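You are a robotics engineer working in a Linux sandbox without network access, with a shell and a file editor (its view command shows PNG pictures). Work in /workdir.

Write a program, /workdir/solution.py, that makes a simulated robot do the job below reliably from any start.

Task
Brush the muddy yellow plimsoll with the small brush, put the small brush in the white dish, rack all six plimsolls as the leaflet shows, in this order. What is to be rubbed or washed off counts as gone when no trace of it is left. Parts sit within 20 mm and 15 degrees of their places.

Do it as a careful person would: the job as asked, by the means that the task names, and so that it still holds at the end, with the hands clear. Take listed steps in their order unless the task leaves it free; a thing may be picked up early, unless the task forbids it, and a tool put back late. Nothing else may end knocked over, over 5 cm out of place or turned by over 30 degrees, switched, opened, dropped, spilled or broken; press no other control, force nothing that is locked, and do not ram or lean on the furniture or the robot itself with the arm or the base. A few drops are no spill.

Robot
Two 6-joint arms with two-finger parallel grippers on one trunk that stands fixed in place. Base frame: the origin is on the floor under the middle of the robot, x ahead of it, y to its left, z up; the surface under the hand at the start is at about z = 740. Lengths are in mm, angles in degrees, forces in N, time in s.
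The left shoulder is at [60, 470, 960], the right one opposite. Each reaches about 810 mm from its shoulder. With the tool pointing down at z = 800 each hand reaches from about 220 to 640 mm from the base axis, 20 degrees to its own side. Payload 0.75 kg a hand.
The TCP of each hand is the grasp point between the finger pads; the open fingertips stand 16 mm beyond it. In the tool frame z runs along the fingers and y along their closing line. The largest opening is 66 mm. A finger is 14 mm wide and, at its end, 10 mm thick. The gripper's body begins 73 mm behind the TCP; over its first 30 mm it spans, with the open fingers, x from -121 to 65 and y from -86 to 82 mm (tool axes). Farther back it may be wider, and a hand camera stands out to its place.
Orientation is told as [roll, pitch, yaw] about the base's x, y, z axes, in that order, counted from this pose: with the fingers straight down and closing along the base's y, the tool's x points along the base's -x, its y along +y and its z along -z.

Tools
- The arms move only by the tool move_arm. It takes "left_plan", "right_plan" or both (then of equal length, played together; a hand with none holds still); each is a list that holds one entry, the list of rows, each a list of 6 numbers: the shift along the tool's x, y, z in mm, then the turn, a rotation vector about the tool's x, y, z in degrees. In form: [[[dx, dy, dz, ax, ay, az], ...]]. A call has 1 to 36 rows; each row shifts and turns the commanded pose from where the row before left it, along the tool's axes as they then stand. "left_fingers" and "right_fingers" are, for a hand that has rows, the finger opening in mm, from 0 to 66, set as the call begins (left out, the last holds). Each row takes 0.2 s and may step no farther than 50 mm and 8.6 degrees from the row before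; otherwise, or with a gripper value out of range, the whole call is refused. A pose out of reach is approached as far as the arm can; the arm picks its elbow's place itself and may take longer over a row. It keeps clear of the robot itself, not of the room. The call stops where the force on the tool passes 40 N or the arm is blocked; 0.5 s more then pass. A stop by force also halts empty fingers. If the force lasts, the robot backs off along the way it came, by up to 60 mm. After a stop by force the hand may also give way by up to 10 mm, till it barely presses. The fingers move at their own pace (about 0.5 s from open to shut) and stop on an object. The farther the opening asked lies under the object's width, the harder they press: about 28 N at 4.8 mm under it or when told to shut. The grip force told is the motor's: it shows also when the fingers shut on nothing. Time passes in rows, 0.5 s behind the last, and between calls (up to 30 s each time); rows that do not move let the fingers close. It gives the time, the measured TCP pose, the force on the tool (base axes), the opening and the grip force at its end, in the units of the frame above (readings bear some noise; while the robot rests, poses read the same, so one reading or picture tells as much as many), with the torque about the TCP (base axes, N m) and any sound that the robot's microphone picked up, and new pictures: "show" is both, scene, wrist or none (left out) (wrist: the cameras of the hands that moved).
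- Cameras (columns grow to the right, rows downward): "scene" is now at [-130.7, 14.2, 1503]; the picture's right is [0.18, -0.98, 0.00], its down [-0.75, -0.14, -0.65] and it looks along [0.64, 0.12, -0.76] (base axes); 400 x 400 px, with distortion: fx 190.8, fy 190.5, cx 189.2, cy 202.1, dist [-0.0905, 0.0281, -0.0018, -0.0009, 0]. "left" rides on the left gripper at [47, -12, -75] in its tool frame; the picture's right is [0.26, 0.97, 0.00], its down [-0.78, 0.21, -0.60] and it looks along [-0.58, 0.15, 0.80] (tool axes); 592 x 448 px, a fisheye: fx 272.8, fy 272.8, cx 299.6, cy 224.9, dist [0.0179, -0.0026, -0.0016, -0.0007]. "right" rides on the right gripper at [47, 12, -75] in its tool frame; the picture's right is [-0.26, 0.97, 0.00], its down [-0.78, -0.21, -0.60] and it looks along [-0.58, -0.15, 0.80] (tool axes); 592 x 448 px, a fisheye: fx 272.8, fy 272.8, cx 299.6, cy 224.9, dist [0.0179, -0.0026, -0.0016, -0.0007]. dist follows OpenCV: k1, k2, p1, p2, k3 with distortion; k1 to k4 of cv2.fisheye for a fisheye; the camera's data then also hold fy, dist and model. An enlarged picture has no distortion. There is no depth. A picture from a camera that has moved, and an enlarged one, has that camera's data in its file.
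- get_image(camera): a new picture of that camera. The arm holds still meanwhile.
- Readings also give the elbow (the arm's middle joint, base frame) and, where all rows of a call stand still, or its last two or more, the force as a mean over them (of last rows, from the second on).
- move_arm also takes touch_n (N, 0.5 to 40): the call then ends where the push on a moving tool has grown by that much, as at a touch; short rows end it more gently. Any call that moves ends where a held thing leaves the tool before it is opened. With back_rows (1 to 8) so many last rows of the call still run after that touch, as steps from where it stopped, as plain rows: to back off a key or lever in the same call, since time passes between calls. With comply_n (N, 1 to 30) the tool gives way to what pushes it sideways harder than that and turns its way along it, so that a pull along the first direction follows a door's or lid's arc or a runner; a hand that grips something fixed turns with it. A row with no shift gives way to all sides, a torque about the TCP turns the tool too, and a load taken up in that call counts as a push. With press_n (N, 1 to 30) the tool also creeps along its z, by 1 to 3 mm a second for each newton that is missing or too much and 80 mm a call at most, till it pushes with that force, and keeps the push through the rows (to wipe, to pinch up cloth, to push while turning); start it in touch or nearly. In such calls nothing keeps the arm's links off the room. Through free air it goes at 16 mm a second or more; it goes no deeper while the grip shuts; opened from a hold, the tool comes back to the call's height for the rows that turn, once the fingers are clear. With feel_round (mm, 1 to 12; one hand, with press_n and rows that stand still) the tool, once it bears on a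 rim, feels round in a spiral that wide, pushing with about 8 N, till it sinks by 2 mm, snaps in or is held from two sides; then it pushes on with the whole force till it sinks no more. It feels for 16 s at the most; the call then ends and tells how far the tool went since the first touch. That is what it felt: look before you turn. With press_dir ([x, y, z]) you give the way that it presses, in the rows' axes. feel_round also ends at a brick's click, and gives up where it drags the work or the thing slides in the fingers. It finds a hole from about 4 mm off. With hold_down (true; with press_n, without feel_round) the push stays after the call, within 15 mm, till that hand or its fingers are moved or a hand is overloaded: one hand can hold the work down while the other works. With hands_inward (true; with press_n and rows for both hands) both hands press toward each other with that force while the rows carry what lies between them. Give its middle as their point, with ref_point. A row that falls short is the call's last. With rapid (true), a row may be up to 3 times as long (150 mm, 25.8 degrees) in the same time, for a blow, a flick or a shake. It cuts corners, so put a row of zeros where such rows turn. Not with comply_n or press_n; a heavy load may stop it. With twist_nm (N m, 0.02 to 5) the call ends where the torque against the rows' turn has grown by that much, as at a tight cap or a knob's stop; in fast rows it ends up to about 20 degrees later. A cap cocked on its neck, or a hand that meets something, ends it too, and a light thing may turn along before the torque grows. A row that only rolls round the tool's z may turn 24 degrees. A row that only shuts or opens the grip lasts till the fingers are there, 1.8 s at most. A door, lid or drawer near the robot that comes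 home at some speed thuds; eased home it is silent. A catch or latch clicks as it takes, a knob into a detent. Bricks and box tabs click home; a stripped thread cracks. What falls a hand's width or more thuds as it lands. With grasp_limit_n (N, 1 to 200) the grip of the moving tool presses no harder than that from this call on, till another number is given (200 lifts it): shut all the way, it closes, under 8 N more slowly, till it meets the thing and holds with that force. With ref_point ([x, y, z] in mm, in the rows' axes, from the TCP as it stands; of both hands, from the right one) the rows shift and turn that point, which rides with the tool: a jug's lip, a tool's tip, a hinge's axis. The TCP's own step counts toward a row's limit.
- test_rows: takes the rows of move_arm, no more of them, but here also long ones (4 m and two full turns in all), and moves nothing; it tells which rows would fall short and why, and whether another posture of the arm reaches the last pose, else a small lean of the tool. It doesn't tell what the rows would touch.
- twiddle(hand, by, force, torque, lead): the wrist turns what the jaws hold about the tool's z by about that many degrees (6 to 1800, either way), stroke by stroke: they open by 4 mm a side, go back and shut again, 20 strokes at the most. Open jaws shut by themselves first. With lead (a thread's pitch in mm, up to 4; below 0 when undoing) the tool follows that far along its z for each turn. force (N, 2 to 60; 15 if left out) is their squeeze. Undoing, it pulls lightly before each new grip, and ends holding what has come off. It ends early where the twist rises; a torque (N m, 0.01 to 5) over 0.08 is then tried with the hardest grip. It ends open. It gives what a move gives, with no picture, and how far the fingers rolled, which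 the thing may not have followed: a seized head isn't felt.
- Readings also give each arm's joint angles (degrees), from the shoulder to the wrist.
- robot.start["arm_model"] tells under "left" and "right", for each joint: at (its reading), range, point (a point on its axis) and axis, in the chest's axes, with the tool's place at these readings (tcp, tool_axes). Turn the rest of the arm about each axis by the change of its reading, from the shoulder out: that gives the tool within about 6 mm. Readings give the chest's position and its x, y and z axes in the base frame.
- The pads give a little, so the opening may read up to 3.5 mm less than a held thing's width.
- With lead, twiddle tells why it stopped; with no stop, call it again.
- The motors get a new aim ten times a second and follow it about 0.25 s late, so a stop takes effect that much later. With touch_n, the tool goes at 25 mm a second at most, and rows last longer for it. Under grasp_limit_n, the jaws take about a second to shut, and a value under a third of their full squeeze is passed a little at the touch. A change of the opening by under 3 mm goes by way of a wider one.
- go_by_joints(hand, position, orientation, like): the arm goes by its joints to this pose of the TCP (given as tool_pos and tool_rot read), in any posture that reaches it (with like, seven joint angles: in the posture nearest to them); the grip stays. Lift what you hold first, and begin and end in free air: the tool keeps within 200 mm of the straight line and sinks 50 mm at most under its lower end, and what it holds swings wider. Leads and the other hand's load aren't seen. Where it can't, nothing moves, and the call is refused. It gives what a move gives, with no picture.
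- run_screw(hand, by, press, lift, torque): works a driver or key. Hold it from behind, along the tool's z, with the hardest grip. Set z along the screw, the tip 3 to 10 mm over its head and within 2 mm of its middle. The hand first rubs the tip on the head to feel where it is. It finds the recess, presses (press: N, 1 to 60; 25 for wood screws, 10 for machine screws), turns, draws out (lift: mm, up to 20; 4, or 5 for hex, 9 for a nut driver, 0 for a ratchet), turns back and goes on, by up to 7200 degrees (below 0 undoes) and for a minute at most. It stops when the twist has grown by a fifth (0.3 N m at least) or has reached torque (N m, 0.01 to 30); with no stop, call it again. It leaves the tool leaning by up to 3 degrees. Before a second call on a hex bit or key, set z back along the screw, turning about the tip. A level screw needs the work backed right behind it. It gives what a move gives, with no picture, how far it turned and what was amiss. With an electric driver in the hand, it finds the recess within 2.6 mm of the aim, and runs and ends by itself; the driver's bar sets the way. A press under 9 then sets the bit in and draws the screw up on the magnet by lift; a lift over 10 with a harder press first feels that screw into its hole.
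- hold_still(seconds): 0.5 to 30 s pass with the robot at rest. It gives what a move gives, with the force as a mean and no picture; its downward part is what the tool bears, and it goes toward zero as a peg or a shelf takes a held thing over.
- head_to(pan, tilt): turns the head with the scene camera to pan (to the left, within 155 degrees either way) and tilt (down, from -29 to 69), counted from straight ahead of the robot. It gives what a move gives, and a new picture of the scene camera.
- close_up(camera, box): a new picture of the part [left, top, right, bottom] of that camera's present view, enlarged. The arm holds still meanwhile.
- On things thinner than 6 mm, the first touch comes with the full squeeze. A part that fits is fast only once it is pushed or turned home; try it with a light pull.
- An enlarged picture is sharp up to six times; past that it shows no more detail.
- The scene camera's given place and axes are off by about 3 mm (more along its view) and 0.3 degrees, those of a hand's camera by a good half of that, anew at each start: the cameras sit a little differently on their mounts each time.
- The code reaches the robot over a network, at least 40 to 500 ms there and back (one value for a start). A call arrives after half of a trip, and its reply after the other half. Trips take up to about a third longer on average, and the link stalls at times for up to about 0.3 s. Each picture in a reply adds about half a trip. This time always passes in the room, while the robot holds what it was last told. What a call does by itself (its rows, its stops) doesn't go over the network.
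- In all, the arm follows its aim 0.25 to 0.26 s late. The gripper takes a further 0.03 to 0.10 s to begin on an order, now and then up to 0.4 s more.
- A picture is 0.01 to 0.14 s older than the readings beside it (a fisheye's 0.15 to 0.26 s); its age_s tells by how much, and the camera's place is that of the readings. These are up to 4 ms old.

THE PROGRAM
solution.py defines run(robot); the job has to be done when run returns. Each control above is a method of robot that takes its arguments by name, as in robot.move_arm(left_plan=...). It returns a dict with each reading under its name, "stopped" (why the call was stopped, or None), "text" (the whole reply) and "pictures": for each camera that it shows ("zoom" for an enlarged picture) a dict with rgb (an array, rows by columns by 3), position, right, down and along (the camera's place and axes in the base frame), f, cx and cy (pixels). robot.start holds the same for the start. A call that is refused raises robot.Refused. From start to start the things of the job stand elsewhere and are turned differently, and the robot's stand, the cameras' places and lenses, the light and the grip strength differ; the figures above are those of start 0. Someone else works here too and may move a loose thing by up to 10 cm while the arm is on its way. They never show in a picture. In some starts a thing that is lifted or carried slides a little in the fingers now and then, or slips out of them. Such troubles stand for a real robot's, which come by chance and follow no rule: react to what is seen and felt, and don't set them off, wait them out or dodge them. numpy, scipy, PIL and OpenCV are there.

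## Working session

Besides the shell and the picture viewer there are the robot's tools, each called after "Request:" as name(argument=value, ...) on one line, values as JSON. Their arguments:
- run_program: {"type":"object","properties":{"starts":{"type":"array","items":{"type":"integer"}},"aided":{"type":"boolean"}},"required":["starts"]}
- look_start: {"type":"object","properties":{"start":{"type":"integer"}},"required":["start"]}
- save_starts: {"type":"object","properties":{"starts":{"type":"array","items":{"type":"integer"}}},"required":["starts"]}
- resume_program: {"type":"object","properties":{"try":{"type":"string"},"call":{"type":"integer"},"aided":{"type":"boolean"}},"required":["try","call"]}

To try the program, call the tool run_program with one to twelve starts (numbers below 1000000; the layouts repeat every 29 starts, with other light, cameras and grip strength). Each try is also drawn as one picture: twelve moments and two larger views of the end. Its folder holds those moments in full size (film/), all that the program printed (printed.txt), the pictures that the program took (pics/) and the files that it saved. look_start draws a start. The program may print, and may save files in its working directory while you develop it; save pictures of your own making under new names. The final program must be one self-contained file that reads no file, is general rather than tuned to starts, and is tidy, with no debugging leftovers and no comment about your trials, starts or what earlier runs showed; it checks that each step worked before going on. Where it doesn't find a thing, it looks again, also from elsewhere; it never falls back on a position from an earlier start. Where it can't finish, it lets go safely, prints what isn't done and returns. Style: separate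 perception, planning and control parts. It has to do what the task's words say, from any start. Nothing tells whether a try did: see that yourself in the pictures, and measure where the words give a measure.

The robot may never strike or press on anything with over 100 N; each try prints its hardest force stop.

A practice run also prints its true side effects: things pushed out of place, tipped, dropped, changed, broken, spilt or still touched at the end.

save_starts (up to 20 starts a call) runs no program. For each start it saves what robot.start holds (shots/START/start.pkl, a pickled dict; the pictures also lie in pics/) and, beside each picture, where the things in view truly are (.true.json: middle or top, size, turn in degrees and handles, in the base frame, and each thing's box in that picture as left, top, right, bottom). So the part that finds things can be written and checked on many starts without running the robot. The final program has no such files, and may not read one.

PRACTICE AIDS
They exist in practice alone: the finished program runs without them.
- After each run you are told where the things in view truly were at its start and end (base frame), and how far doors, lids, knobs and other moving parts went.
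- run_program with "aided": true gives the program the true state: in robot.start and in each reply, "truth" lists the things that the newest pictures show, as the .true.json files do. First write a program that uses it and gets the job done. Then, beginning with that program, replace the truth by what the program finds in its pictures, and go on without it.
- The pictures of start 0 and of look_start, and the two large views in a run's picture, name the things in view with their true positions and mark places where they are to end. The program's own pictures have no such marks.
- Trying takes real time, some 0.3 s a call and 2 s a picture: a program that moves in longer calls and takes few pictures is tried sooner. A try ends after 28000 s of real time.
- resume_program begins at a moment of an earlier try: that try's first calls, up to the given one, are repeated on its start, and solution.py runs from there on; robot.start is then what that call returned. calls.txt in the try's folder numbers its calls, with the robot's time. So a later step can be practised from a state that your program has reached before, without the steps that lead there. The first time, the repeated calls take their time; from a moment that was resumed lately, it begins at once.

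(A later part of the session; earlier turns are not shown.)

```bash
cd /workdir; ls; wc -l src/*.py; ls dev; ls runs | tail -20
```

```text
__pycache__
bak
dev
pics
runs
shots
solution.py
src
start0
   223 src/p1_geometry.py
   207 src/p2_shapes.py
   467 src/p3_perception.py
   381 src/p4a_planning.py
   217 src/p4b_pushing.py
   380 src/p5_control.py
   174 src/p6_job.py
  2049 total
armfit.py
ba.pkl
ba.py
ba_run.py
base.py
build.sh
debug.py
e0.py
e1.py
e2.py
e3.py
e4.py
e5.py
e6.py
e7.py
harness.py
kin.py
lags.pkl
lay.py
layouts.pkl
lib.py
log.sh
m.png
m2.png
mask_left.npy
mask_right.npy
sheet.py
slab.py
slips.py
sub.py
t1.py
t10.py
t11.py
t12.py
t13.py
t14.py
t15.py
t16.py
t17.py
t18.py
t19.py
t2.py
t20.py
t21.py
t22.py
t23.py
t3.py
t4.py
t5.py
t6.py
t7.py
t8.py
t9.py
toe_ref.png
toes.py
util.py
013_start11
014_start2
015_start0
016_start0
017_start3
017_start5
017_start8
018_start0
019_start0
020_start0
021_start12
021_start27
021_start4
021_start6
022_start101
022_start14
022_start43
022_start72
023_start12
023_start4
```

```bash
cd /workdir; cat src/p1_geometry.py src/p2_shapes.py
```

```text
"""Brush the muddy plimsoll, put the brush in the dish, rack the six plimsolls.

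The file has five parts:
  geometry    frames, the arm's kinematics and the shapes of the things
  perception  fits those shapes to pictures, and calibrates the arms by doing so
  planning    chooses grasps, stopping places, paths and brush strokes
  control     moves the arms and checks each step
  the job     the steps of the task, in their order
Lengths are in mm, angles in degrees; a pose is a 4 x 4 matrix.
"""
import itertools
from contextlib import contextmanager
from dataclasses import dataclass
from functools import partial, reduce

import cv2
import numpy as np
from numpy.lib.stride_tricks import sliding_window_view
from scipy import ndimage
from scipy.interpolate import PchipInterpolator, griddata
from scipy.spatial import ConvexHull
from scipy.spatial.transform import Rotation


class Trouble(Exception):
    """A step did not work; the message says what was seen or felt."""


# =============================================================================
# Geometry: frames
# =============================================================================

X, Y, Z = 0, 1, 2
TABLE_Z = 740.0
HANDS = ("left", "right")


def other(hand):
    return HANDS[1 - HANDS.index(hand)]


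def unit(v):
    return v / (np.linalg.norm(v, axis=-1, keepdims=True) + 1e-12)


def shift(x=0.0, y=0.0, z=0.0):
    pose = np.eye(4)
    pose[:3, 3] = x, y, z
    return pose


def turn(axis, degrees):
    c, s = np.cos(np.radians(degrees)), np.sin(np.radians(degrees))
    i, j = (axis + 1) % 3, (axis + 2) % 3
    pose = np.eye(4)
    pose[i, i], pose[i, j], pose[j, i], pose[j, j] = c, -s, s, c
    return pose


def flat(x, y, z, yaw):
    return shift(x, y, z) @ turn(Z, yaw)


def inverse(pose):
    out = np.eye(4)
    out[:3, :3] = pose[:3, :3].T
    out[:3, 3] = -pose[:3, :3].T @ pose[:3, 3]
    return out


def carry(pose, points):
    """The points of a frame, told in its parent frame."""
    return np.asarray(points, float) @ pose[:3, :3].T + pose[:3, 3]


def nudge(pose, step):
    """The pose shifted by step[:3] and turned about its origin by step[3:], in the parent's axes."""
    out = pose.copy()
    out[:3, :3] = cv2.Rodrigues(np.radians(step[3:]))[0] @ pose[:3, :3]
    out[:3, 3] += step[:3]
    return out


def step_between(a, b):
    """The shift and rotation vector that lead from pose a to pose b, in a's axes."""
    between = inverse(a) @ b
    return np.r_[between[:3, 3], Rotation.from_matrix(between[:3, :3]).as_rotvec(degrees=True)]


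def gap(a, b):
    """How far apart two poses are, in mm and in degrees."""
    step = step_between(a, b)
    return np.linalg.norm(step[:3]), np.linalg.norm(step[3:])


def blend(a, b, part):
    return a @ nudge(np.eye(4), step_between(a, b) * part)


def yaw_of(pose):
    return np.degrees(np.arctan2(pose[Y, X], pose[X, X]))


def tilt_of(pose):
    return np.degrees(np.arccos(np.clip(pose[Z, Z], -1, 1)))


def grid(xs, ys, zs):
    return np.array(list(itertools.product(xs, ys, zs)), float)


class Solid:
    """The convex hull of some points."""

    def __init__(self, points):
        hull = ConvexHull(points)
        self.corners = hull.points[hull.vertices]
        self.faces = np.unique(hull.equations.round(3), axis=0)
        self.triangles = hull.points[hull.simplices]
        self.middle = (self.corners.min(0) + self.corners.max(0)) / 2
        self.radius = np.linalg.norm(self.corners - self.middle, axis=1).max()

    def distance(self, points):
        """A lower bound of each point's distance; negative inside."""
        return (points @ self.faces[:, :3].T + self.faces[:, 3]).max(-1)

    def hides(self, eye, points):
        """Whether the solid lies between the eye and each point."""
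        height = self.faces[:, :3] @ eye + self.faces[:, 3]
        slope = (points - eye) @ self.faces[:, :3].T
        part = -height / np.where(slope == 0, 1e-9, slope)
        enter = np.where(slope < 0, part, 0).max(1)
        leave = np.where(slope >= 0, part, 0.99).min(1)
        return enter < np.minimum(leave, 0.99)

    def skin(self, spacing):
        """Points on the surface, about so far apart."""
        points = []
        for a, b, c in self.triangles:
            n = int(max(np.linalg.norm(e) for e in (a - b, b - c, c - a)) / spacing) + 1
            points += [a + (b - a) * i / n + (c - a) * j / n
                       for i in range(n + 1) for j in range(n + 1 - i)]
        points = np.array(points)
        first = np.unique((points / spacing).round(), axis=0, return_index=True)[1]
        return np.vstack([self.corners, points[first]])


def box(xs, ys, zs):
    return Solid(grid(xs, ys, zs))


def compass(count):
    """Unit vectors evenly round the circle."""
    angle = np.linspace(0, 2 * np.pi, count, endpoint=False)
    return np.c_[np.cos(angle), np.sin(angle)]


def prism(outline, zs):
    return Solid([(x, y, z) for x, y in outline for z in zs])


# =============================================================================
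# Geometry: the arms
# =============================================================================

SHOULDER = {"left": shift(60, 470, 960), "right": shift(60, -470, 960)}
MIRROR = {"left": -1.0, "right": 1.0}
UPPER_ARM, FOREARM, WRIST_TO_TCP, ELBOW_OFFSET = 305.8, 300.0, 199.8, 11.23
POINTING_DOWN = turn(Y, 180)
FULLY_OPEN = 66.0


def arm_frames(hand, joints):
    """The poses of the upper arm, the forearm and the tool at these six joint angles."""
    m = MIRROR[hand]
    upper = SHOULDER[hand] @ turn(Z, m * joints[0]) @ turn(Y, joints[1] + ELBOW_OFFSET)
    fore = upper @ shift(z=UPPER_ARM) @ turn(Y, joints[2] - ELBOW_OFFSET)
    wrist = fore @ shift(z=FOREARM) @ turn(Z, m * joints[3]) @ turn(Y, joints[4])
    return upper, fore, wrist @ turn(Z, m * joints[5]) @ shift(z=WRIST_TO_TCP)


def tool_at(hand, joints):
    return arm_frames(hand, joints)[2]


def joints_for(hand, tool):
    """The elbow-up joint angles that give this tool pose, or None beyond reach."""
    wrist = tool[:3, 3] - tool[:3, Z] * WRIST_TO_TCP - SHOULDER[hand][:3, 3]
    far = np.linalg.norm(wrist)
    bend = (far ** 2 - UPPER_ARM ** 2 - FOREARM ** 2) / (2 * UPPER_ARM * FOREARM)
    if abs(bend) > 1:
        return None
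    rise = np.arccos((UPPER_ARM ** 2 + far ** 2 - FOREARM ** 2) / (2 * UPPER_ARM * far))
    swing, upper, bend = np.degrees([np.arctan2(wrist[Y], wrist[X]),
                                     np.arccos(wrist[Z] / far) - rise, np.arccos(bend)])
    rest = (turn(Z, swing) @ turn(Y, upper + bend)).T[:3, :3] @ tool[:3, :3]
    roll, pitch, spin = np.degrees([np.arctan2(rest[Y, Z], rest[X, Z]),
                                    np.arccos(np.clip(rest[Z, Z], -1, 1)),
                                    np.arctan2(rest[Z, Y], -rest[Z, X])])
    m = MIRROR[hand]
    return np.array([m * swing, upper - ELBOW_OFFSET, bend + ELBOW_OFFSET, m * roll, pitch, m * spin])


FINGER_CORNERS = np.array([(x, y, z) for x, z, thick in (
    (10, 16, 6), (-4, 16, 6), (28, -42, 25), (30, -70, 27), (-26, -52, 23), (-24, -70, 27))
    for y in (0, thick)], float)
FINGERS = {side: Solid(FINGER_CORNERS * (1, side, 1)) for side in (1, -1)}
HAND_BODY = (box((-40, 32), (-86, 86), (-125, -70)), box((-121, -30), (-26, 26), (-125, -66)),
             box((30, 66), (-26, 26), (-110, -68)), box((-35, 35), (-35, 35), (-235, -125)))
ARM_LINK = box((-40, 40), (-40, 40), (-30, 330))
STAND = box((-300, 180), (-800, 800), (0, 840))     # the robot keeps its hands out of this
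FINGER_SKIN = {side: solid.skin(7) for side, solid in FINGERS.items()}
BODY_SKIN = np.vstack([solid.skin(22) for solid in HAND_BODY])


def finger_solids(tool, opening):
    return [(tool @ shift(y=side * opening / 2), solid) for side, solid in FINGERS.items()]


def finger_points(opening):
    return np.vstack([skin + (0, side * opening / 2, 0) for side, skin in FINGER_SKIN.items()])


# =============================================================================
# Geometry: the things
#
# Each shape has its origin on the surface that it stands on, and gives
#   solids   convex parts, for clearance and for what hides what
#   marks    (tint, weight, points): the tints expected on it and around it
#   edges()  (tint, points, outward, along): where a tint ends, seen from an eye
# What is carried also gives its skin, its width between the fingers, and
#   holds    (cost, point): where the TCP may take it
# =============================================================================

def skyline(points, normals, eye, axes=(0, 1)):
    """The places where a gridded surface turns away from the eye."""
    facing = (normals * unit(eye - points)).sum(-1)
    both, found = np.concatenate([points, normals], -1), []
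    for axis in axes:
        f, b = np.moveaxis(facing, axis, 0), np.moveaxis(both, axis, 0)
        turns = f[:-1] * f[1:] < 0
        part = (f[:-1][turns] / (f[:-1][turns] - f[1:][turns]))[:, None]
        found.append(b[:-1][turns] * (1 - part) + b[1:][turns] * part)
    found = np.vstack(found)
    return found[:, :3], found[:, 3:], np.cross(found[:, 3:], eye - found[:, :3])


def oval(half_x, half_y, z, count=20):
    ring = compass(count)
    return np.c_[np.sign(ring) * np.abs(ring) ** 0.6 * (half_x, half_y), np.full(count, z)]


class Plimsoll:
    """Toe towards +x; side is 1 for a left shoe and -1 for a right one."""

    # x, inner y, outer y, top of the sole, top of the upper, lean, and two fullness exponents
    SECTIONS = np.array([
        [-73.6, -1.7, 4.2, 15.4, 42.7, -0.5, 0.51, 0.81],
        [-71.6, -9.3, 11.0, 15.4, 45.4, -0.3, 0.47, 0.83],
        [-66.0, -15.4, 16.7, 15.0, 45.1, 0.0, 0.41, 0.84],
        [-56.0, -19.0, 20.2, 14.0, 42.9, -0.1, 0.41, 0.81],
        [-42.0, -18.6, 20.8, 13.2, 41.2, -0.7, 0.45, 0.74],
        [-26.0, -16.4, 21.1, 12.8, 45.8, -2.0, 0.56, 0.74],
        [-12.0, -15.4, 21.8, 12.8, 43.3, -1.5, 0.61, 0.69],
        [2.0, -18.3, 24.0, 13.0, 34.6, -0.4, 0.67, 0.55],
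        [18.0, -23.2, 25.8, 12.6, 33.7, -0.6, 0.72, 0.60],
        [34.0, -25.4, 24.8, 12.2, 32.3, -0.2, 0.77, 0.69],
        [46.0, -26.1, 22.9, 12.3, 30.1, -0.2, 0.80, 0.74],
        [55.6, -24.7, 18.7, 12.4, 26.4, 0.1, 0.82, 0.75],
        [64.0, -20.5, 13.0, 12.6, 23.5, 0.0, 0.85, 0.75],
        [71.0, -14.0, 6.0, 13.0, 19.5, 0.0, 0.85, 0.75],
        [75.0, -6.0, -2.0, 13.0, 14.5, 0.0, 0.85, 0.75]])
    CANVAS_END, TOE_MIDDLE = 11, np.array([52.0, 0, 28])
    yaws = np.arange(-180, 180, 10)
    width = 39.0

    def __init__(self, colour, side):
        self.colour, self.side = colour, side
        self.canvas, self.normals, lengthwise, across = self.surface(0, self.CANVAS_END, 34, 25)
        self.hems = [(np.s_[:, 0], -across, lengthwise), (np.s_[:, -1], across, lengthwise),
                     (np.s_[-1, :], lengthwise, across)]
        whole = self.surface(0, len(self.SECTIONS) - 1, len(self.SECTIONS), 7)[0]
        self.solids = [Solid(np.vstack([part.reshape(-1, 3), part[:, [0, -1]].reshape(-1, 3) * (1, 1, 0)]))
                       for part in (whole[[0, 2, 3, 5, 6]], whole[[6, 8, 10, 12, 14]])]
        self.uppers = [Solid(whole[rows].reshape(-1, 3)) for rows in ([0, 2, 3, 5, 6], [6, 7], [7, 8, 10, 11])]
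        self.skin = np.vstack([solid.skin(14) for solid in self.solids])
        self.toe = self.surface(8, 14, 30, 41)[0].reshape(-1, 3)
        self.holds = [(cost, (x, side * y, 24)) for cost, x, y in ((0, -25, 2.3), (0.2, -38, 1.4), (0.6, -50, 0.8))]
        self.anchor = colour, np.array([25.0, 0, 30])
        self.marks = [(colour, 1.0, self.canvas[2::3, 4:21:4].reshape(-1, 3)),
                      ("white", 0.3, grid((61, 67), np.array([-12, -4, 4]) * side, [22])),
                      (colour, -0.8, oval(90, 42, 25))]

    def surface(self, first, last, rows, columns):
        """Points, normals and both tangents of the upper between two of its sections."""
        loft = PchipInterpolator(np.arange(len(self.SECTIONS)), self.SECTIONS)
        x, inner, outer, sole, top, lean, a, b = loft(np.linspace(first, last, rows)).T[..., None]
        even = np.linspace(0, np.pi, columns)
        angle = even / 2 + np.pi * (1 - np.cos(even)) / 4
        c, rise = np.cos(angle), np.abs(np.sin(angle)) ** b
        y = (inner + outer) / 2 + (outer - inner) / 2 * np.sign(c) * np.abs(c) ** a + lean * rise
        points = np.stack([x + 0 * y, self.side * y, sole + (top - sole) * rise], -1)
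        lengthwise, across = np.gradient(points, axis=(0, 1))
        return points, unit(np.cross(across, lengthwise)) * self.side, lengthwise, across

    def edges(self, eye):
        parts = [skyline(self.canvas, self.normals, eye)]
        facing = (self.normals * unit(eye - self.canvas)).sum(-1)
        for hem, outward, along in self.hems:
            parts.append([a[hem][facing[hem] > 0.1] for a in (self.canvas, outward, along)])
        points, outward, along = (np.vstack(a) for a in zip(*parts))
        past = eye + 5 * (points + 2 * unit(outward) - eye)
        inner = np.any([part.hides(eye, past) for part in self.uppers], axis=0)
        laces = (abs(points[:, Y]) < 11) & (points[:, Z] > 30) & (abs(points[:, X] + 20) < 42)
        return [(self.colour, *(a[~inner & ~laces] for a in (points, outward, along)))]


def toe_shift(before, after):
    """How far a shoe's toe has moved between two of its poses."""
    return np.linalg.norm(carry(after, Plimsoll.TOE_MIDDLE) - carry(before, Plimsoll.TOE_MIDDLE))


class Slab:
    """A block of one tint with rounded corners and edges: the brush's back, the dish's rim."""

    yaws = np.arange(-90, 90, 10)

    def __init__(self, tint, half_x, half_y, corner, low, high, fillet):
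        self.tint, self.size = tint, np.array([half_x, half_y, high])
        centres = np.array([(1, 1), (-1, 1), (-1, -1), (1, -1), (1, 1)]) * (half_x - corner, half_y - corner)
        ring = []
        for k, (a, b) in enumerate(zip(centres, centres[1:])):
            ring += [(*a, 90 * k + angle) for angle in (0, 30, 60, 90)]
            parts = np.linspace(0, 1, int(np.linalg.norm(b - a) / 4))[1:-1]
            ring += [(*(a + (b - a) * part), 90 * k + 90) for part in parts]
        x, y, bearing = np.array(ring).T[..., None]
        bearing, rise = np.radians(bearing), np.radians([-90, -60, -30, -1, 1, 30, 60, 90])
        self.normals = np.stack(np.broadcast_arrays(
            np.cos(bearing) * np.cos(rise), np.sin(bearing) * np.cos(rise), np.sin(rise)), -1)
        self.points = fillet * self.normals + np.stack(np.broadcast_arrays(
            x + (corner - fillet) * np.cos(bearing), y + (corner - fillet) * np.sin(bearing),
            np.where(rise > 0, high - fillet, low + fillet)), -1)
        self.solids = [box((-half_x, half_x), (-half_y, half_y), (0, high))]
        self.skin = self.solids[0].skin(12)
        self.width = 2 * half_y
        self.holds = [((x / 24) ** 2, (x, 0, 24)) for x in (0, -15, 15, -30, 30, -40, 40)]
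        self.anchor = tint, np.array([0, 0, high])
        self.marks = [(tint, 1.0, grid(np.linspace(-0.85, 0.85, 11) * half_x,
                                       np.linspace(-0.7, 0.7, 4) * half_y, [high])),
                      (tint, -0.9, oval(half_x + 16, half_y + 14, high, 28))]

    def edges(self, eye):
        return [(self.tint, *skyline(self.points, self.normals, eye, axes=(1,)))]


class Rack:
    """Four bars along y; the front rail, at -x, bears a red, a yellow and a blue strip."""

    BARS_X, BAR_Z, BAR_RADIUS = (-54.4, -16.2, 22.0, 57.4), 58.3, 5.0
    STRIP_X, STRIP_Z, STRIP_HALF = -78.0, (34.7, 56.9), 73.3
    STRIP_Y = {"red": 165.0, "yellow": 0.0, "blue": -165.0}
    HALF_DEPTH, HALF_WIDTH, PAIR_HALF = 74.0, 255.3, 36.5
    TOP = BAR_Z + BAR_RADIUS
    yaws = np.arange(-30, 31, 2)

    def __init__(self):
        self.solids = [Solid([(x + a, y, self.BAR_Z + b) for a, b in compass(8) * 5.2 for y in (-250, 250)])
                       for x in self.BARS_X]
        self.solids.append(box((self.STRIP_X, -72), (-250, 250), (33, 59)))
        for y in (-self.HALF_WIDTH, self.HALF_WIDTH):
            self.solids.append(box((-70, 70), (y - 7.5, y + 7.5), (43, 64)))
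            self.solids += [prism(compass(8) * radius + (x, y), (0, height))
                            for x in (-self.HALF_DEPTH, self.HALF_DEPTH) for radius, height in ((10.5, 69), (13.5, 7))]
        self.anchor = "yellow", np.array([self.STRIP_X, 0, 46])
        self.marks = [(colour, 1.0, grid([self.STRIP_X], y + np.linspace(-66, 66, 12), [46]))
                      for colour, y in self.STRIP_Y.items()]
        self.marks.append(("steel", 1.0, grid(self.BARS_X, np.linspace(-220, 220, 7), [self.BAR_Z])))

    def edges(self, eye):
        bars = grid(self.BARS_X, np.linspace(-230, 230, 21), [self.BAR_Z])
        out = unit(np.cross(eye - bars, (0, 1, 0)))
        out = np.vstack([out, -out])
        found = [("steel", np.vstack([bars, bars]) + out * self.BAR_RADIUS, out, 0 * out + (0, 1, 0))]
        for colour, y in self.STRIP_Y.items():
            if unit(eye - (self.STRIP_X, y, 46))[X] < -0.15:
                long = grid([self.STRIP_X], y + np.linspace(-66, 66, 10), self.STRIP_Z)
                short = grid([self.STRIP_X], (y - self.STRIP_HALF, y + self.STRIP_HALF), np.linspace(39, 53, 6))
                outward = np.vstack([(long - (0, 0, 46)) * (0, 0, 1), (short - (0, y, 0)) * (0, 1, 0)])
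                found.append((colour, np.vstack([long, short]), outward, np.cross(outward, (1, 0, 0))))
        return found

    def place_of(self, shoe):
        """Where the leaflet shows a shoe: over its colour's strip, heel to the front, left shoe at left."""
        return shift(0, self.STRIP_Y[shoe.colour] + shoe.side * self.PAIR_HALF, self.TOP)


class Leaflet:
    """A card that leans back towards +x from its lower edge."""

    HALF_WIDTH, UP = 210.0, np.array([134.0, 0, 265])
    yaws = np.arange(-24, 25, 4)

    def __init__(self):
        self.solids = [Solid([(x, y, z) for x, z in ((0, 0), (134, 265), (193, 0)) for y in (-210, 210)])]
        self.anchor = "white", self.at([0.96], [-60])[0]
        self.marks = [("white", 1.0, np.vstack([self.at([0.96], np.linspace(-190, 0, 8)),
                                                self.at(np.linspace(0.5, 0.9, 5), (-202, 202))])),
                      ("white", -1.0, np.vstack([self.at([1.05], np.linspace(-190, 190, 8)),
                                                 self.at(np.linspace(0.5, 0.9, 5), (-224, 224))]))]

    def at(self, heights, ys):
        return np.array([self.UP * h + (0, y, 0) for h in heights for y in ys])

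    def edges(self, eye):
        top = self.at([1], np.linspace(-200, 200, 20))
        sides = self.at(np.linspace(0.05, 0.95, 14), (-self.HALF_WIDTH, self.HALF_WIDTH))
        outward = np.vstack([0 * top + self.UP, sides * (0, 1, 0)])
        return [("white", np.vstack([top, sides]), outward, np.cross(outward, np.cross(self.UP, (0, 1, 0))))]


BRUSH = Slab("wood", 52.5, 18.3, 8.4, 16.6, 31.5, 3.5)
DISH = Slab("white", 77.0, 45.5, 17.5, 10.0, 16.8, 1.6)
RACK = Rack()
LEAFLET = Leaflet()
DISH_FLOOR = 4.0
COLOURS = ("red", "yellow", "blue")     # in the order of the leaflet's steps
PLIMSOLLS = {f"{word} {colour} plimsoll": Plimsoll(colour, side)
             for colour in COLOURS for word, side in (("left", 1), ("right", -1))}
```

```bash
cd /workdir; cat src/p3_perception.py
```

```text
# =============================================================================
# Perception: pictures
# =============================================================================

TABLE_COLOUR = np.array([100.0, 78.0, 64.0])


def ramp(value, low, high):
    return np.clip((value - low) / (high - low), 0, 1).astype(np.float32)


def tints_of(rgb):
    """How much each pixel looks like each material, from 0 to 1, with the table as white balance."""
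    rgb = cv2.GaussianBlur(rgb.astype(np.float32), (0, 0), 0.7) + 1
    r, g, b = np.moveaxis(rgb, -1, 0)
    table = (abs(r / g - 1.32) < 0.17) & (abs(g / b - 1.27) < 0.17) & (r > 55) & (r < 170)
    if table.mean() > 0.03:
        gain = TABLE_COLOUR / np.median(rgb[table], axis=0)
        r, g, b = np.moveaxis(rgb * (gain / gain[1] * np.clip(gain[1], 0.8, 1.3)), -1, 0)
    value = np.maximum(np.maximum(r, g), b) + 25
    hue = (g - b) / np.maximum(r - b, 1)
    return {"red": ramp((r - np.maximum(g, b)) / value, 0.22, 0.58) * ramp(hue, 0.42, 0.3),
            "yellow": ramp((np.minimum(r, g) - b) / value, 0.15, 0.6),
            "blue": ramp((b - np.maximum(r, g)) / value, 0, 0.33),
            "steel": ramp((g - r) / value, -0.13, 0.02) * ramp(g, 0, 110),
            "wood": ramp((r - b) / value, 0.33, 0.5) * ramp(abs(hue - 0.44), 0.24, 0.14),
            "white": ramp(np.minimum(np.minimum(r, g), b), 90, 160),
            "table": ramp(abs((r - b) / value - 0.27), 0.16, 0.1) * ramp(r, 190, 160)}


def sample(image, pixels, outside=0):
    """An image's values at any array of pixel positions."""
    flat_pixels = pixels.reshape(-1, 2).astype(np.float32)
    padded = np.pad(flat_pixels, ((0, -len(flat_pixels) % 512 + 512), (0, 0))).reshape(-1, 512, 2)
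    values = cv2.remap(image, padded, None, cv2.INTER_LINEAR, borderValue=outside)
    return values.reshape(-1, *image.shape[2:])[:len(flat_pixels)].reshape(pixels.shape[:-1] + image.shape[2:])


def pose_read(reply, hand):
    pose = shift(*reply[f"{hand}_tool_pos"])
    pose[:3, :3] = Rotation.from_euler("xyz", reply[f"{hand}_tool_rot"], degrees=True).as_matrix()
    return pose @ POINTING_DOWN


class Stance:
    """What the motors of one arm read."""

    def __init__(self, reply, hand):
        self.tool = pose_read(reply, hand)
        self.opening = float(reply[f"{hand}_gripper_width"])
        self.force = np.array(reply[f"{hand}_ft_force"], float)
        self.joints = np.delete(np.array(reply[f"{hand}_joint angles"], float), 2)
        finer = joints_for(hand, self.tool)
        if finer is not None and abs(finer - self.joints).max() < 0.5:
            self.joints = finer
        self.remainder = inverse(tool_at(hand, self.joints)) @ self.tool


class View:
    """One picture, its lens, and how the arms stood when it was taken."""

    def __init__(self, camera, picture, stances):
        self.camera, self.rgb, self.stances = camera, picture["rgb"], dict(stances)
        self.pose = shift(*picture["position"])
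        self.pose[:3, :3] = np.array([picture["right"], picture["down"], picture["along"]]).T
        self.focal = np.array([picture["f"], picture.get("fy", picture["f"])])
        self.centre = np.array([picture["cx"], picture["cy"]])
        self.fisheye = picture.get("model") == "fisheye"
        self.distortion = picture.get("dist")
        self.tints = tints_of(self.rgb)
        self.covered = np.zeros(self.rgb.shape[:2], np.float32)

    def pixels(self, points):
        """Where points, told in the camera's frame, show in the picture."""
        xy, depth, k = points[..., :2], points[..., 2:], self.distortion
        if self.fisheye:
            off = np.linalg.norm(xy, axis=-1, keepdims=True) + 1e-9
            angle = np.arctan2(off, depth)
            return xy / off * angle * np.polyval([*k[3::-1], 1], angle ** 2) * self.focal + self.centre
        xy = xy / np.maximum(depth, 1e-3)
        if k is not None:
            xy = xy * np.polyval([k[1], k[0], 1], (xy ** 2).sum(-1, keepdims=True))
        return xy * self.focal + self.centre

    def cover(self, parts):
        """Blank out the robot's own parts, given as (pose in the camera's frame, solid)."""
        mask = np.zeros(self.rgb.shape[:2], np.uint8)
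        for pose, solid in parts:
            corners = carry(pose, solid.corners)
            points = np.vstack([corners, (corners[:, None] / 2 + corners / 2).reshape(-1, 3)])
            points = points[unit(points)[:, Z] > (0.0 if self.fisheye else 0.3)]
            if len(points) > 2:
                outline = cv2.convexHull(np.clip(self.pixels(points), -9000, 9000).astype(np.int32))
                cv2.fillConvexPoly(mask, outline, 1)
        if self.fisheye:
            rows, columns = np.indices(mask.shape)
            mask[np.hypot(columns - self.centre[X], rows - self.centre[Y]) > 1.06 * self.focal[X]] = 1
        self.covered = cv2.dilate(mask, np.ones((7, 7))).astype(np.float32)

    def find_edges(self, tint, points, outward, along, radius):
        """Seek the fall of a tint across expected edges: (in sight, found, pixels, directions)."""
        at = self.pixels(points)
        tangent = unit(self.pixels(points + unit(along) / 2) - at)
        normal = tangent[:, ::-1] * (-1, 1)
        normal *= np.sign((normal * (self.pixels(points + unit(outward) / 2) - at)).sum(1))[:, None]
        steps = np.arange(-radius - 3, radius + 4)
        line = at[:, None] + normal[:, None] * steps[:, None]
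        value, covered = sample(self.tints[tint], line), sample(self.covered, line, 1) > 0
        fall = (value[:, 1:-5] / 2 + value[:, 2:-4] - value[:, 4:-2] - value[:, 5:-1] / 2) / 1.5
        fall[covered[:, 1:-5] | covered[:, 5:-1]] = 0
        steps = steps[3:-3]
        best = np.clip(np.argmax(fall * (1 - 0.4 * (steps / radius) ** 2), 1), 1, len(steps) - 2)
        before, peak, after = (fall[np.arange(len(at)), best + k] for k in (-1, 0, 1))
        offset = steps[best] + np.clip((before - after) / 2 / np.minimum(before - 2 * peak + after, -1e-6), -1, 1)
        in_sight = ~covered[:, radius + 1:radius + 6].any(1)
        return in_sight, in_sight & (peak > 0.25), at + normal * offset[:, None], normal

    def score(self, marks, poses):
        """How well the picture bears out a shape's marks, for each of many poses in the camera's frame."""
        total = 0
        for tint, weight, points in marks:
            placed = np.einsum("nij,mj->nmi", poses[:, :3, :3], points) + poses[:, None, :3, 3]
            total = total + weight * sample(self.tints[tint], self.pixels(placed)).mean(1)
        return total


# =============================================================================
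# Perception: the model of the room
# =============================================================================

@dataclass
class Thing:
    name: str
    shape: object
    anchor: np.ndarray      # rough pose, in the base frame or, while held, in the tool's
    hand: str = None        # the hand that holds it


@dataclass
class Fit:
    """The outcome of fitting the model to a picture."""
    values: np.ndarray
    spread: np.ndarray
    counts: dict            # per thing: outline points found, and expected in sight

    def share(self, name):
        found, expected = self.counts.get(name, (0, 0))
        return found / max(expected, 1)

    def shows(self, name, least=0.55):
        return self.counts.get(name, (0, 0))[0] >= 22 and self.share(name) > least

    def lacks(self, name):
        return self.counts.get(name, (0, 0))[1] >= 40 and self.share(name) < 0.4


class World:
    """A Kalman filter over the things' poses, the scene camera's mount and the arms' errors.

    An arm has 18 values: joint offsets, the pose of its shoulder and of its camera's mount.
    """

    ARM_SPREAD = [1, 0.7, 0.7, 3, 3, 2] + [9, 6, 4, 0.5, 0.5, 0.5] + [1.7, 1.7, 1.5, 0.2, 0.2, 0.2]
    SCENE_SPREAD = [3, 3, 5, 0.35, 0.35, 0.35]
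    JITTER = [0.5, 0.5, 0.5, 0.12, 0.12, 0.12]
    UNKNOWN, FOUND, LET_GO = [15, 15, 0.4, 0.3, 0.3, 12], [4, 4, 0.6, 0.5, 0.5, 4], [4, 4, 2, 1, 1, 4]
    IN_HAND, NUDGED, SHOVED = [5, 1.5, 5, 3, 8, 3], [2.5, 2.5, 0, 0, 0, 2.5], [7, 7, 0, 0, 0, 6]
    DRIFT, SLIDE = [0.3, 0.3, 0, 0, 0, 0.3], [2, 0.3, 2, 0.7, 4, 0.7]

    def __init__(self):
        self.values, self.spread = np.zeros(0), np.zeros((0, 0))
        self.slots, self.things, self.stances = {}, {}, {}
        self.ground, self.mounts, self.last_seen = None, {}, {}
        self.reset("jitter", self.JITTER)
        self.reset("scene", self.SCENE_SPREAD)
        for hand in HANDS:
            self.reset(hand, self.ARM_SPREAD)

    def reset(self, name, spread):
        if name not in self.slots:
            self.slots[name] = np.arange(len(spread)) + len(self.values)
            self.values, self.spread = np.pad(self.values, (0, len(spread))), np.pad(self.spread, (0, len(spread)))
        slot = self.slots[name]
        self.values[slot] = self.spread[slot] = self.spread[:, slot] = 0
        self.spread[slot, slot] = np.square(spread)

    def put(self, name, shape, anchor, spread, hand=None):
        self.things[name] = Thing(name, shape, anchor, hand)
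        self.reset(name, spread)

    def note_ground(self):
        """The table, which stands square to the robot, is known to reach as far as things stand on it."""
        corners = np.vstack([carry(pose, solid.corners) for pose, solid in self.solids(self.things)])
        self.ground = box(*np.c_[corners.min(0), corners.max(0)][:2], (0, 2 * TABLE_Z))

    @contextmanager
    def supposing(self, name, pose):
        """Let a thing stand elsewhere for a moment, to plan ahead."""
        thing, values = self.things[name], self.values.copy()
        self.things[name], self.values[self.slots[name]] = Thing(name, thing.shape, pose), 0
        try:
            yield
        finally:
            self.things[name], self.values = thing, values

    def loosen(self, name, spread):
        """The thing may have moved by about so much."""
        self.spread[self.slots[name], self.slots[name]] += np.square(spread)

    def forget(self, name):
        self.last_seen[name] = self.pose(name)[:3, 3]
        del self.things[name]

    def held_by(self, hand):
        return next((name for name, thing in self.things.items() if thing.hand == hand), None)

    # ---- poses

    def shoulder_error(self, hand, values):
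        return nudge(SHOULDER[hand], values[self.slots[hand]][6:12]) @ inverse(SHOULDER[hand])

    def tool_for(self, hand, joints, values=None):
        """Where the tool truly is when the joints read so."""
        values = self.values if values is None else values
        return self.shoulder_error(hand, values) @ tool_at(hand, joints + values[self.slots[hand]][:6])

    def joints_for(self, hand, tool):
        """What the joints have to read for the tool to be truly there, or None."""
        joints = joints_for(hand, inverse(self.shoulder_error(hand, self.values)) @ tool)
        return None if joints is None else joints - self.values[self.slots[hand]][:6]

    def tool(self, hand, stances=None, values=None):
        stance = (stances or self.stances)[hand]
        return self.tool_for(hand, stance.joints, values) @ stance.remainder

    def grip(self, name, values=None):
        """A thing's pose in its parent frame: the tool's while held, else the base's."""
        return nudge(self.things[name].anchor, (self.values if values is None else values)[self.slots[name]])

    def pose(self, name, stances=None, values=None):
        hand, pose = self.things[name].hand, self.grip(name, values)
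        return self.tool(hand, stances, values) @ pose if hand else pose

    def camera(self, view, values=None):
        values = self.values if values is None else values
        pose = view.pose
        if view.camera in HANDS:
            mount = inverse(view.stances[view.camera].tool) @ pose
            pose = self.tool(view.camera, view.stances, values) @ nudge(mount, values[self.slots[view.camera]][12:])
        else:
            pose = pose @ nudge(np.eye(4), values[self.slots["scene"]])
        return nudge(pose, values[self.slots["jitter"]])

    def solids(self, names, stances=None, values=None):
        poses = {name: self.pose(name, stances, values) for name in names}
        return [(poses[name], solid) for name in names for solid in self.things[name].shape.solids]

    def arm_solids(self, hand, stances=None):
        stance, tool = (stances or self.stances)[hand], self.tool(hand, stances)
        return (finger_solids(tool, stance.opening) + [(tool, solid) for solid in HAND_BODY]
                + [(link, ARM_LINK) for link in arm_frames(hand, stance.joints)[:2]])

    def view(self, camera, picture):
        view = View(camera, picture, self.stances)
        self.reset("jitter", self.JITTER)
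        parts = []
        for hand in HANDS:
            solids = self.arm_solids(hand)
            parts += solids[:len(FINGERS)] if hand == camera else solids
        to_camera = inverse(self.camera(view))
        view.cover([(to_camera @ pose, solid) for pose, solid in parts])
        return view

    # ---- fitting

    def seen_from(self, view, names, values):
        to_camera = inverse(self.camera(view, values))
        return np.array([to_camera @ self.pose(name, view.stances, values) for name in names])

    def match(self, view, name, values, radius, solids):
        """A thing's outline points with the edges found for them, and how many should be in sight."""
        local = self.seen_from(view, [name], values)[0]
        pose, eye = self.pose(name, view.stances, values), self.camera(view, values)[:3, 3]
        rows, expected = [], 0
        for tint, points, outward, along in self.things[name].shape.edges(inverse(local)[:3, 3]):
            in_sight, found, pixels, normals = view.find_edges(
                tint, carry(local, points), outward @ local[:3, :3].T, along @ local[:3, :3].T, radius)
            placed = carry(pose, points)
            for back, solid in solids:
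                if in_sight.any():
                    in_sight[in_sight] = ~solid.hides(carry(back, eye), carry(back, placed[in_sight]))
            rows.append(np.c_[points, pixels, normals][found & in_sight])
            expected += int(in_sight.sum())
        return np.vstack(rows), expected

    def fit(self, view, names, radii, start=None):
        """Fit the cameras' errors and the named things to the picture's edges; changes nothing."""
        values = self.values.copy() if start is None else start
        prior = np.linalg.inv(self.spread)
        arms = {view.camera} | {self.things[name].hand for name in names} - {None}
        free = np.concatenate([self.slots[key] for key in ("jitter", *arms, *names)])
        for radius in radii:
            solids = {name: [(inverse(pose), solid) for pose, solid in self.solids([name], view.stances, values)]
                      for name in self.things}
            matches = [self.match(view, name, values, radius,
                                  [s for key in solids if key != name for s in solids[key]]) for name in names]
            rows = np.vstack([found for found, _ in matches])
            owner = np.repeat(np.arange(len(names)), [len(found) for found, _ in matches])
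            points, pixels, normals = np.c_[rows[:, :3], np.ones(len(rows))], rows[:, 3:5], rows[:, 5:]
            poses = self.seen_from(view, names, values)
            changes = np.array([self.seen_from(view, names, values + 0.01 * (np.arange(len(values)) == k)) - poses
                                for k in free]) / 0.01
            local = np.einsum("nij,nj->ni", poses[owner, :3], points)
            at = view.pixels(local)
            slope = np.stack([((view.pixels(local + 0.01 * e) - at) * normals).sum(1) / 0.01 for e in np.eye(3)], 1)
            jacobian = np.zeros((len(rows), len(values)))
            jacobian[:, free] = np.einsum("ni,knij,nj->nk", slope, changes[:, owner, :3], points)
            grain = np.hypot(1.0, 0.6 * view.focal[X] / np.linalg.norm(local, axis=1))
            misses, step = ((at - pixels) * normals).sum(1), np.zeros(len(values))
            for _ in range(4):
                left = misses + jacobian @ step
                weight = 1 / (1 + (left / (grain * radius / 4)) ** 2) / (2.5 * grain) ** 2
                information = prior + jacobian.T @ (jacobian * weight[:, None])
                step = -np.linalg.solve(information, jacobian.T @ (weight * misses) + prior @ (values - self.values))
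            values = values + step
        good = abs(misses + jacobian @ step) < 1.3 * grain
        counts = {name: (int(good[owner == k].sum()), matches[k][1]) for k, name in enumerate(names)}
        return Fit(values, np.linalg.inv(information), counts)

    def accept(self, fit):
        self.values, self.spread = fit.values, (fit.spread + fit.spread.T) / 2

    def observe(self, view, radii=(10, 7, 5, 4), start=None):
        """Take in a picture; things that it does not bear out are left as they were."""
        for name, thing in self.things.items():
            if thing.shape is not RACK:
                self.loosen(name, self.SLIDE if thing.hand else self.DRIFT)
        first = self.fit(view, list(self.things), radii, start)
        sound = [name for name in self.things if first.share(name) > 0.45]
        if sound:
            values = first.values.copy()
            for name in set(self.things) - set(sound):
                values[self.slots[name]] = self.values[self.slots[name]]
            second = self.fit(view, sound, radii[-2:], values)
            if sum(second.counts[name][0] for name in sound) >= 40:
                self.accept(second)
            first.counts.update(second.counts)
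        return first

    def calibrate(self, view):
        """Take in a hand's picture while its camera may still be degrees off; tells if that worked."""
        names = [name for name, thing in self.things.items() if thing.shape is not LEAFLET]
        camera, angles = self.camera(view), np.arange(-10, 10.1, 1.25)
        turns = [np.r_[0, 0, 0, camera[:3, :3] @ (a, b, c)] for a in angles for b in angles for c in (-4, 0, 4)]
        to_camera = np.array([inverse(nudge(camera, step)) for step in turns])
        scores = sum(view.score(self.things[name].shape.marks, to_camera @ self.pose(name, view.stances))
                     for name in names)
        start = self.values.copy()
        start[self.slots["jitter"]] = turns[np.argmax(scores)]
        trial = self.fit(view, names, (18, 14, 10, 7, 5, 4), start)
        found, expected = np.sum(list(trial.counts.values()), axis=0)
        if found < 150 or found < 0.55 * expected:
            return False
        self.observe(view, (5, 4), trial.values)
        return True

    # ---- searching

    def guesses(self, view, shape, rest, count):
        """The likeliest poses of a shape that lies as `rest` does, anywhere on that level."""
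        tint, anchor = shape.anchor[0], carry(rest, shape.anchor[1])
        to_camera = inverse(self.camera(view))
        xs, ys = np.meshgrid(np.arange(120, 1000, 6.0), np.arange(-700, 850, 6.0))
        spots = np.c_[xs.ravel(), ys.ravel(), np.full(xs.size, anchor[Z])]
        strength = sample(cv2.dilate(view.tints[tint], np.ones((3, 3))), view.pixels(carry(to_camera, spots)))
        spots = spots[strength > 0.45]
        spots = spots[::len(spots) // 3000 + 1]
        poses, scores = [], []
        for yaw in shape.yaws if len(spots) else ():
            turned = np.tile(turn(Z, yaw) @ rest, (len(spots), 1, 1))
            turned[:, :3, 3] += spots - carry(turn(Z, yaw), anchor)
            poses.append(turned)
            scores.append(view.score(shape.marks, to_camera @ turned))
        if not poses:
            return []
        poses, scores, best = np.concatenate(poses), np.concatenate(scores), []
        while len(best) < count and scores.max() > 0.15:
            best.append(poses[np.argmax(scores)])
            near = np.linalg.norm(poses[:, :3, 3] - best[-1][:3, 3], axis=1) < 25
            scores[near & (poses[:, :3, X] @ best[-1][:3, X] > 0.5)] = 0
        return best

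    def try_at(self, view, name, shape, pose, spread=UNKNOWN, hand=None):
        """The pose that a thing settles to from a guess, and its Fit; changes nothing."""
        saved = self.values.copy(), self.spread.copy(), dict(self.slots), dict(self.things)
        self.put(name, shape, pose, spread, hand)
        fit = self.fit(view, [name], (14, 10, 7, 5, 4))
        pose = self.grip(name, fit.values)
        self.values, self.spread, self.slots, self.things = saved
        return pose, fit

    def over_rack(self, pose):
        return "rack" in self.things and (
            abs((inverse(self.pose("rack")) @ pose)[:2, 3]) < (RACK.HALF_DEPTH + 10, RACK.HALF_WIDTH + 10)).all()

    def vacant(self, name, shape, pose):
        """Whether a thing can rest there: not in mid-air, and not where another known thing is."""
        if pose[Z, 3] > TABLE_Z + RACK.TOP / 2 and not self.over_rack(pose):
            return False
        core = carry(pose, [solid.middle for solid in shape.solids])
        others = [key for key, thing in self.things.items() if key != name and thing.shape is not DISH]
        return all(solid.distance(carry(inverse(place), core)).min() > 0 for place, solid in self.solids(others))

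    def search(self, view, name, shape, rests, least):
        """Seek a thing all over a picture; enters it if that share of its outline is borne out."""
        best = None
        for rest in rests:
            for guess in self.guesses(view, shape, rest, 5):
                if self.vacant(name, shape, guess):
                    pose, fit = self.try_at(view, name, shape, guess)
                    if fit.shows(name, least):
                        best, least = pose, fit.share(name)
        if best is not None:
            self.put(name, shape, best, self.FOUND)
            self.accept(self.fit(view, [name], (5, 4)))
        return best is not None

    def search_near(self, view, name, least):
        """Seek a thing that has slid or swung between the fingers, or has been shoved along the table."""
        thing, grip, best = self.things[name], self.grip(name), None
        if thing.hand:
            moves = grid(np.arange(-30, 31, 6), (-6, 0, 6, 12), np.arange(-84, 85, 7))
            poses = np.array([shift(x, 0, z) @ turn(Y, swing) @ grip for x, z, swing in moves])
            parent, spread = self.tool(thing.hand), self.IN_HAND
        else:
            moves = grid(np.arange(-42, 43, 6), np.arange(-42, 43, 6), np.arange(-40, 41, 8))
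            poses = np.array([shift(x, y) @ grip @ turn(Z, yaw) for x, y, yaw in moves])
            parent, spread = np.eye(4), self.FOUND
        scores = view.score(thing.shape.marks, inverse(self.camera(view)) @ parent @ poses)
        for _ in range(6):
            k = np.argmax(scores)
            scores[np.linalg.norm(moves - moves[k], axis=1) < 13] = -np.inf
            pose, fit = self.try_at(view, name, thing.shape, poses[k], spread, thing.hand)
            if fit.shows(name, least):
                best, least = pose, fit.share(name)
        if best is not None:
            self.put(name, thing.shape, best, spread, thing.hand)
        return best is not None

    def follow(self, view, name):
        """Take in a picture, and seek a thing round about if it fits poorly where it was thought to be."""
        fit = self.observe(view)
        if fit.share(name) < 0.74 and self.search_near(view, name, max(fit.share(name) + 0.13, 0.62)):
            fit = self.observe(view)
        return fit

    # ---- mud

    def mud(self, view, name):
        """How brown the worst spot of a shoe's white toe cap is: 1 is a trace that can just be told from clean."""
        shoe = self.things[name].shape
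        x, y = np.meshgrid(np.arange(52, 72, 0.25), np.arange(-22, 22, 0.25))
        points = np.stack([x, y, griddata(shoe.toe[:, :2], shoe.toe[:, Z], (x, y), fill_value=13)], -1)
        toe = sample(view.rgb, view.pixels(carry(self.seen_from(view, [name], self.values)[0], points)))
        r, g, _ = np.moveaxis(cv2.GaussianBlur(toe.astype(np.float32), (0, 0), 2) + 4, -1, 0)
        cap = (x > 58.5) & (np.hypot(x - 55, y + 4 * shoe.side) < 14)
        return np.ptp(np.percentile(cv2.GaussianBlur(np.log(r / g), (0, 0), 3)[cap], (25, 98))) / 0.014
```

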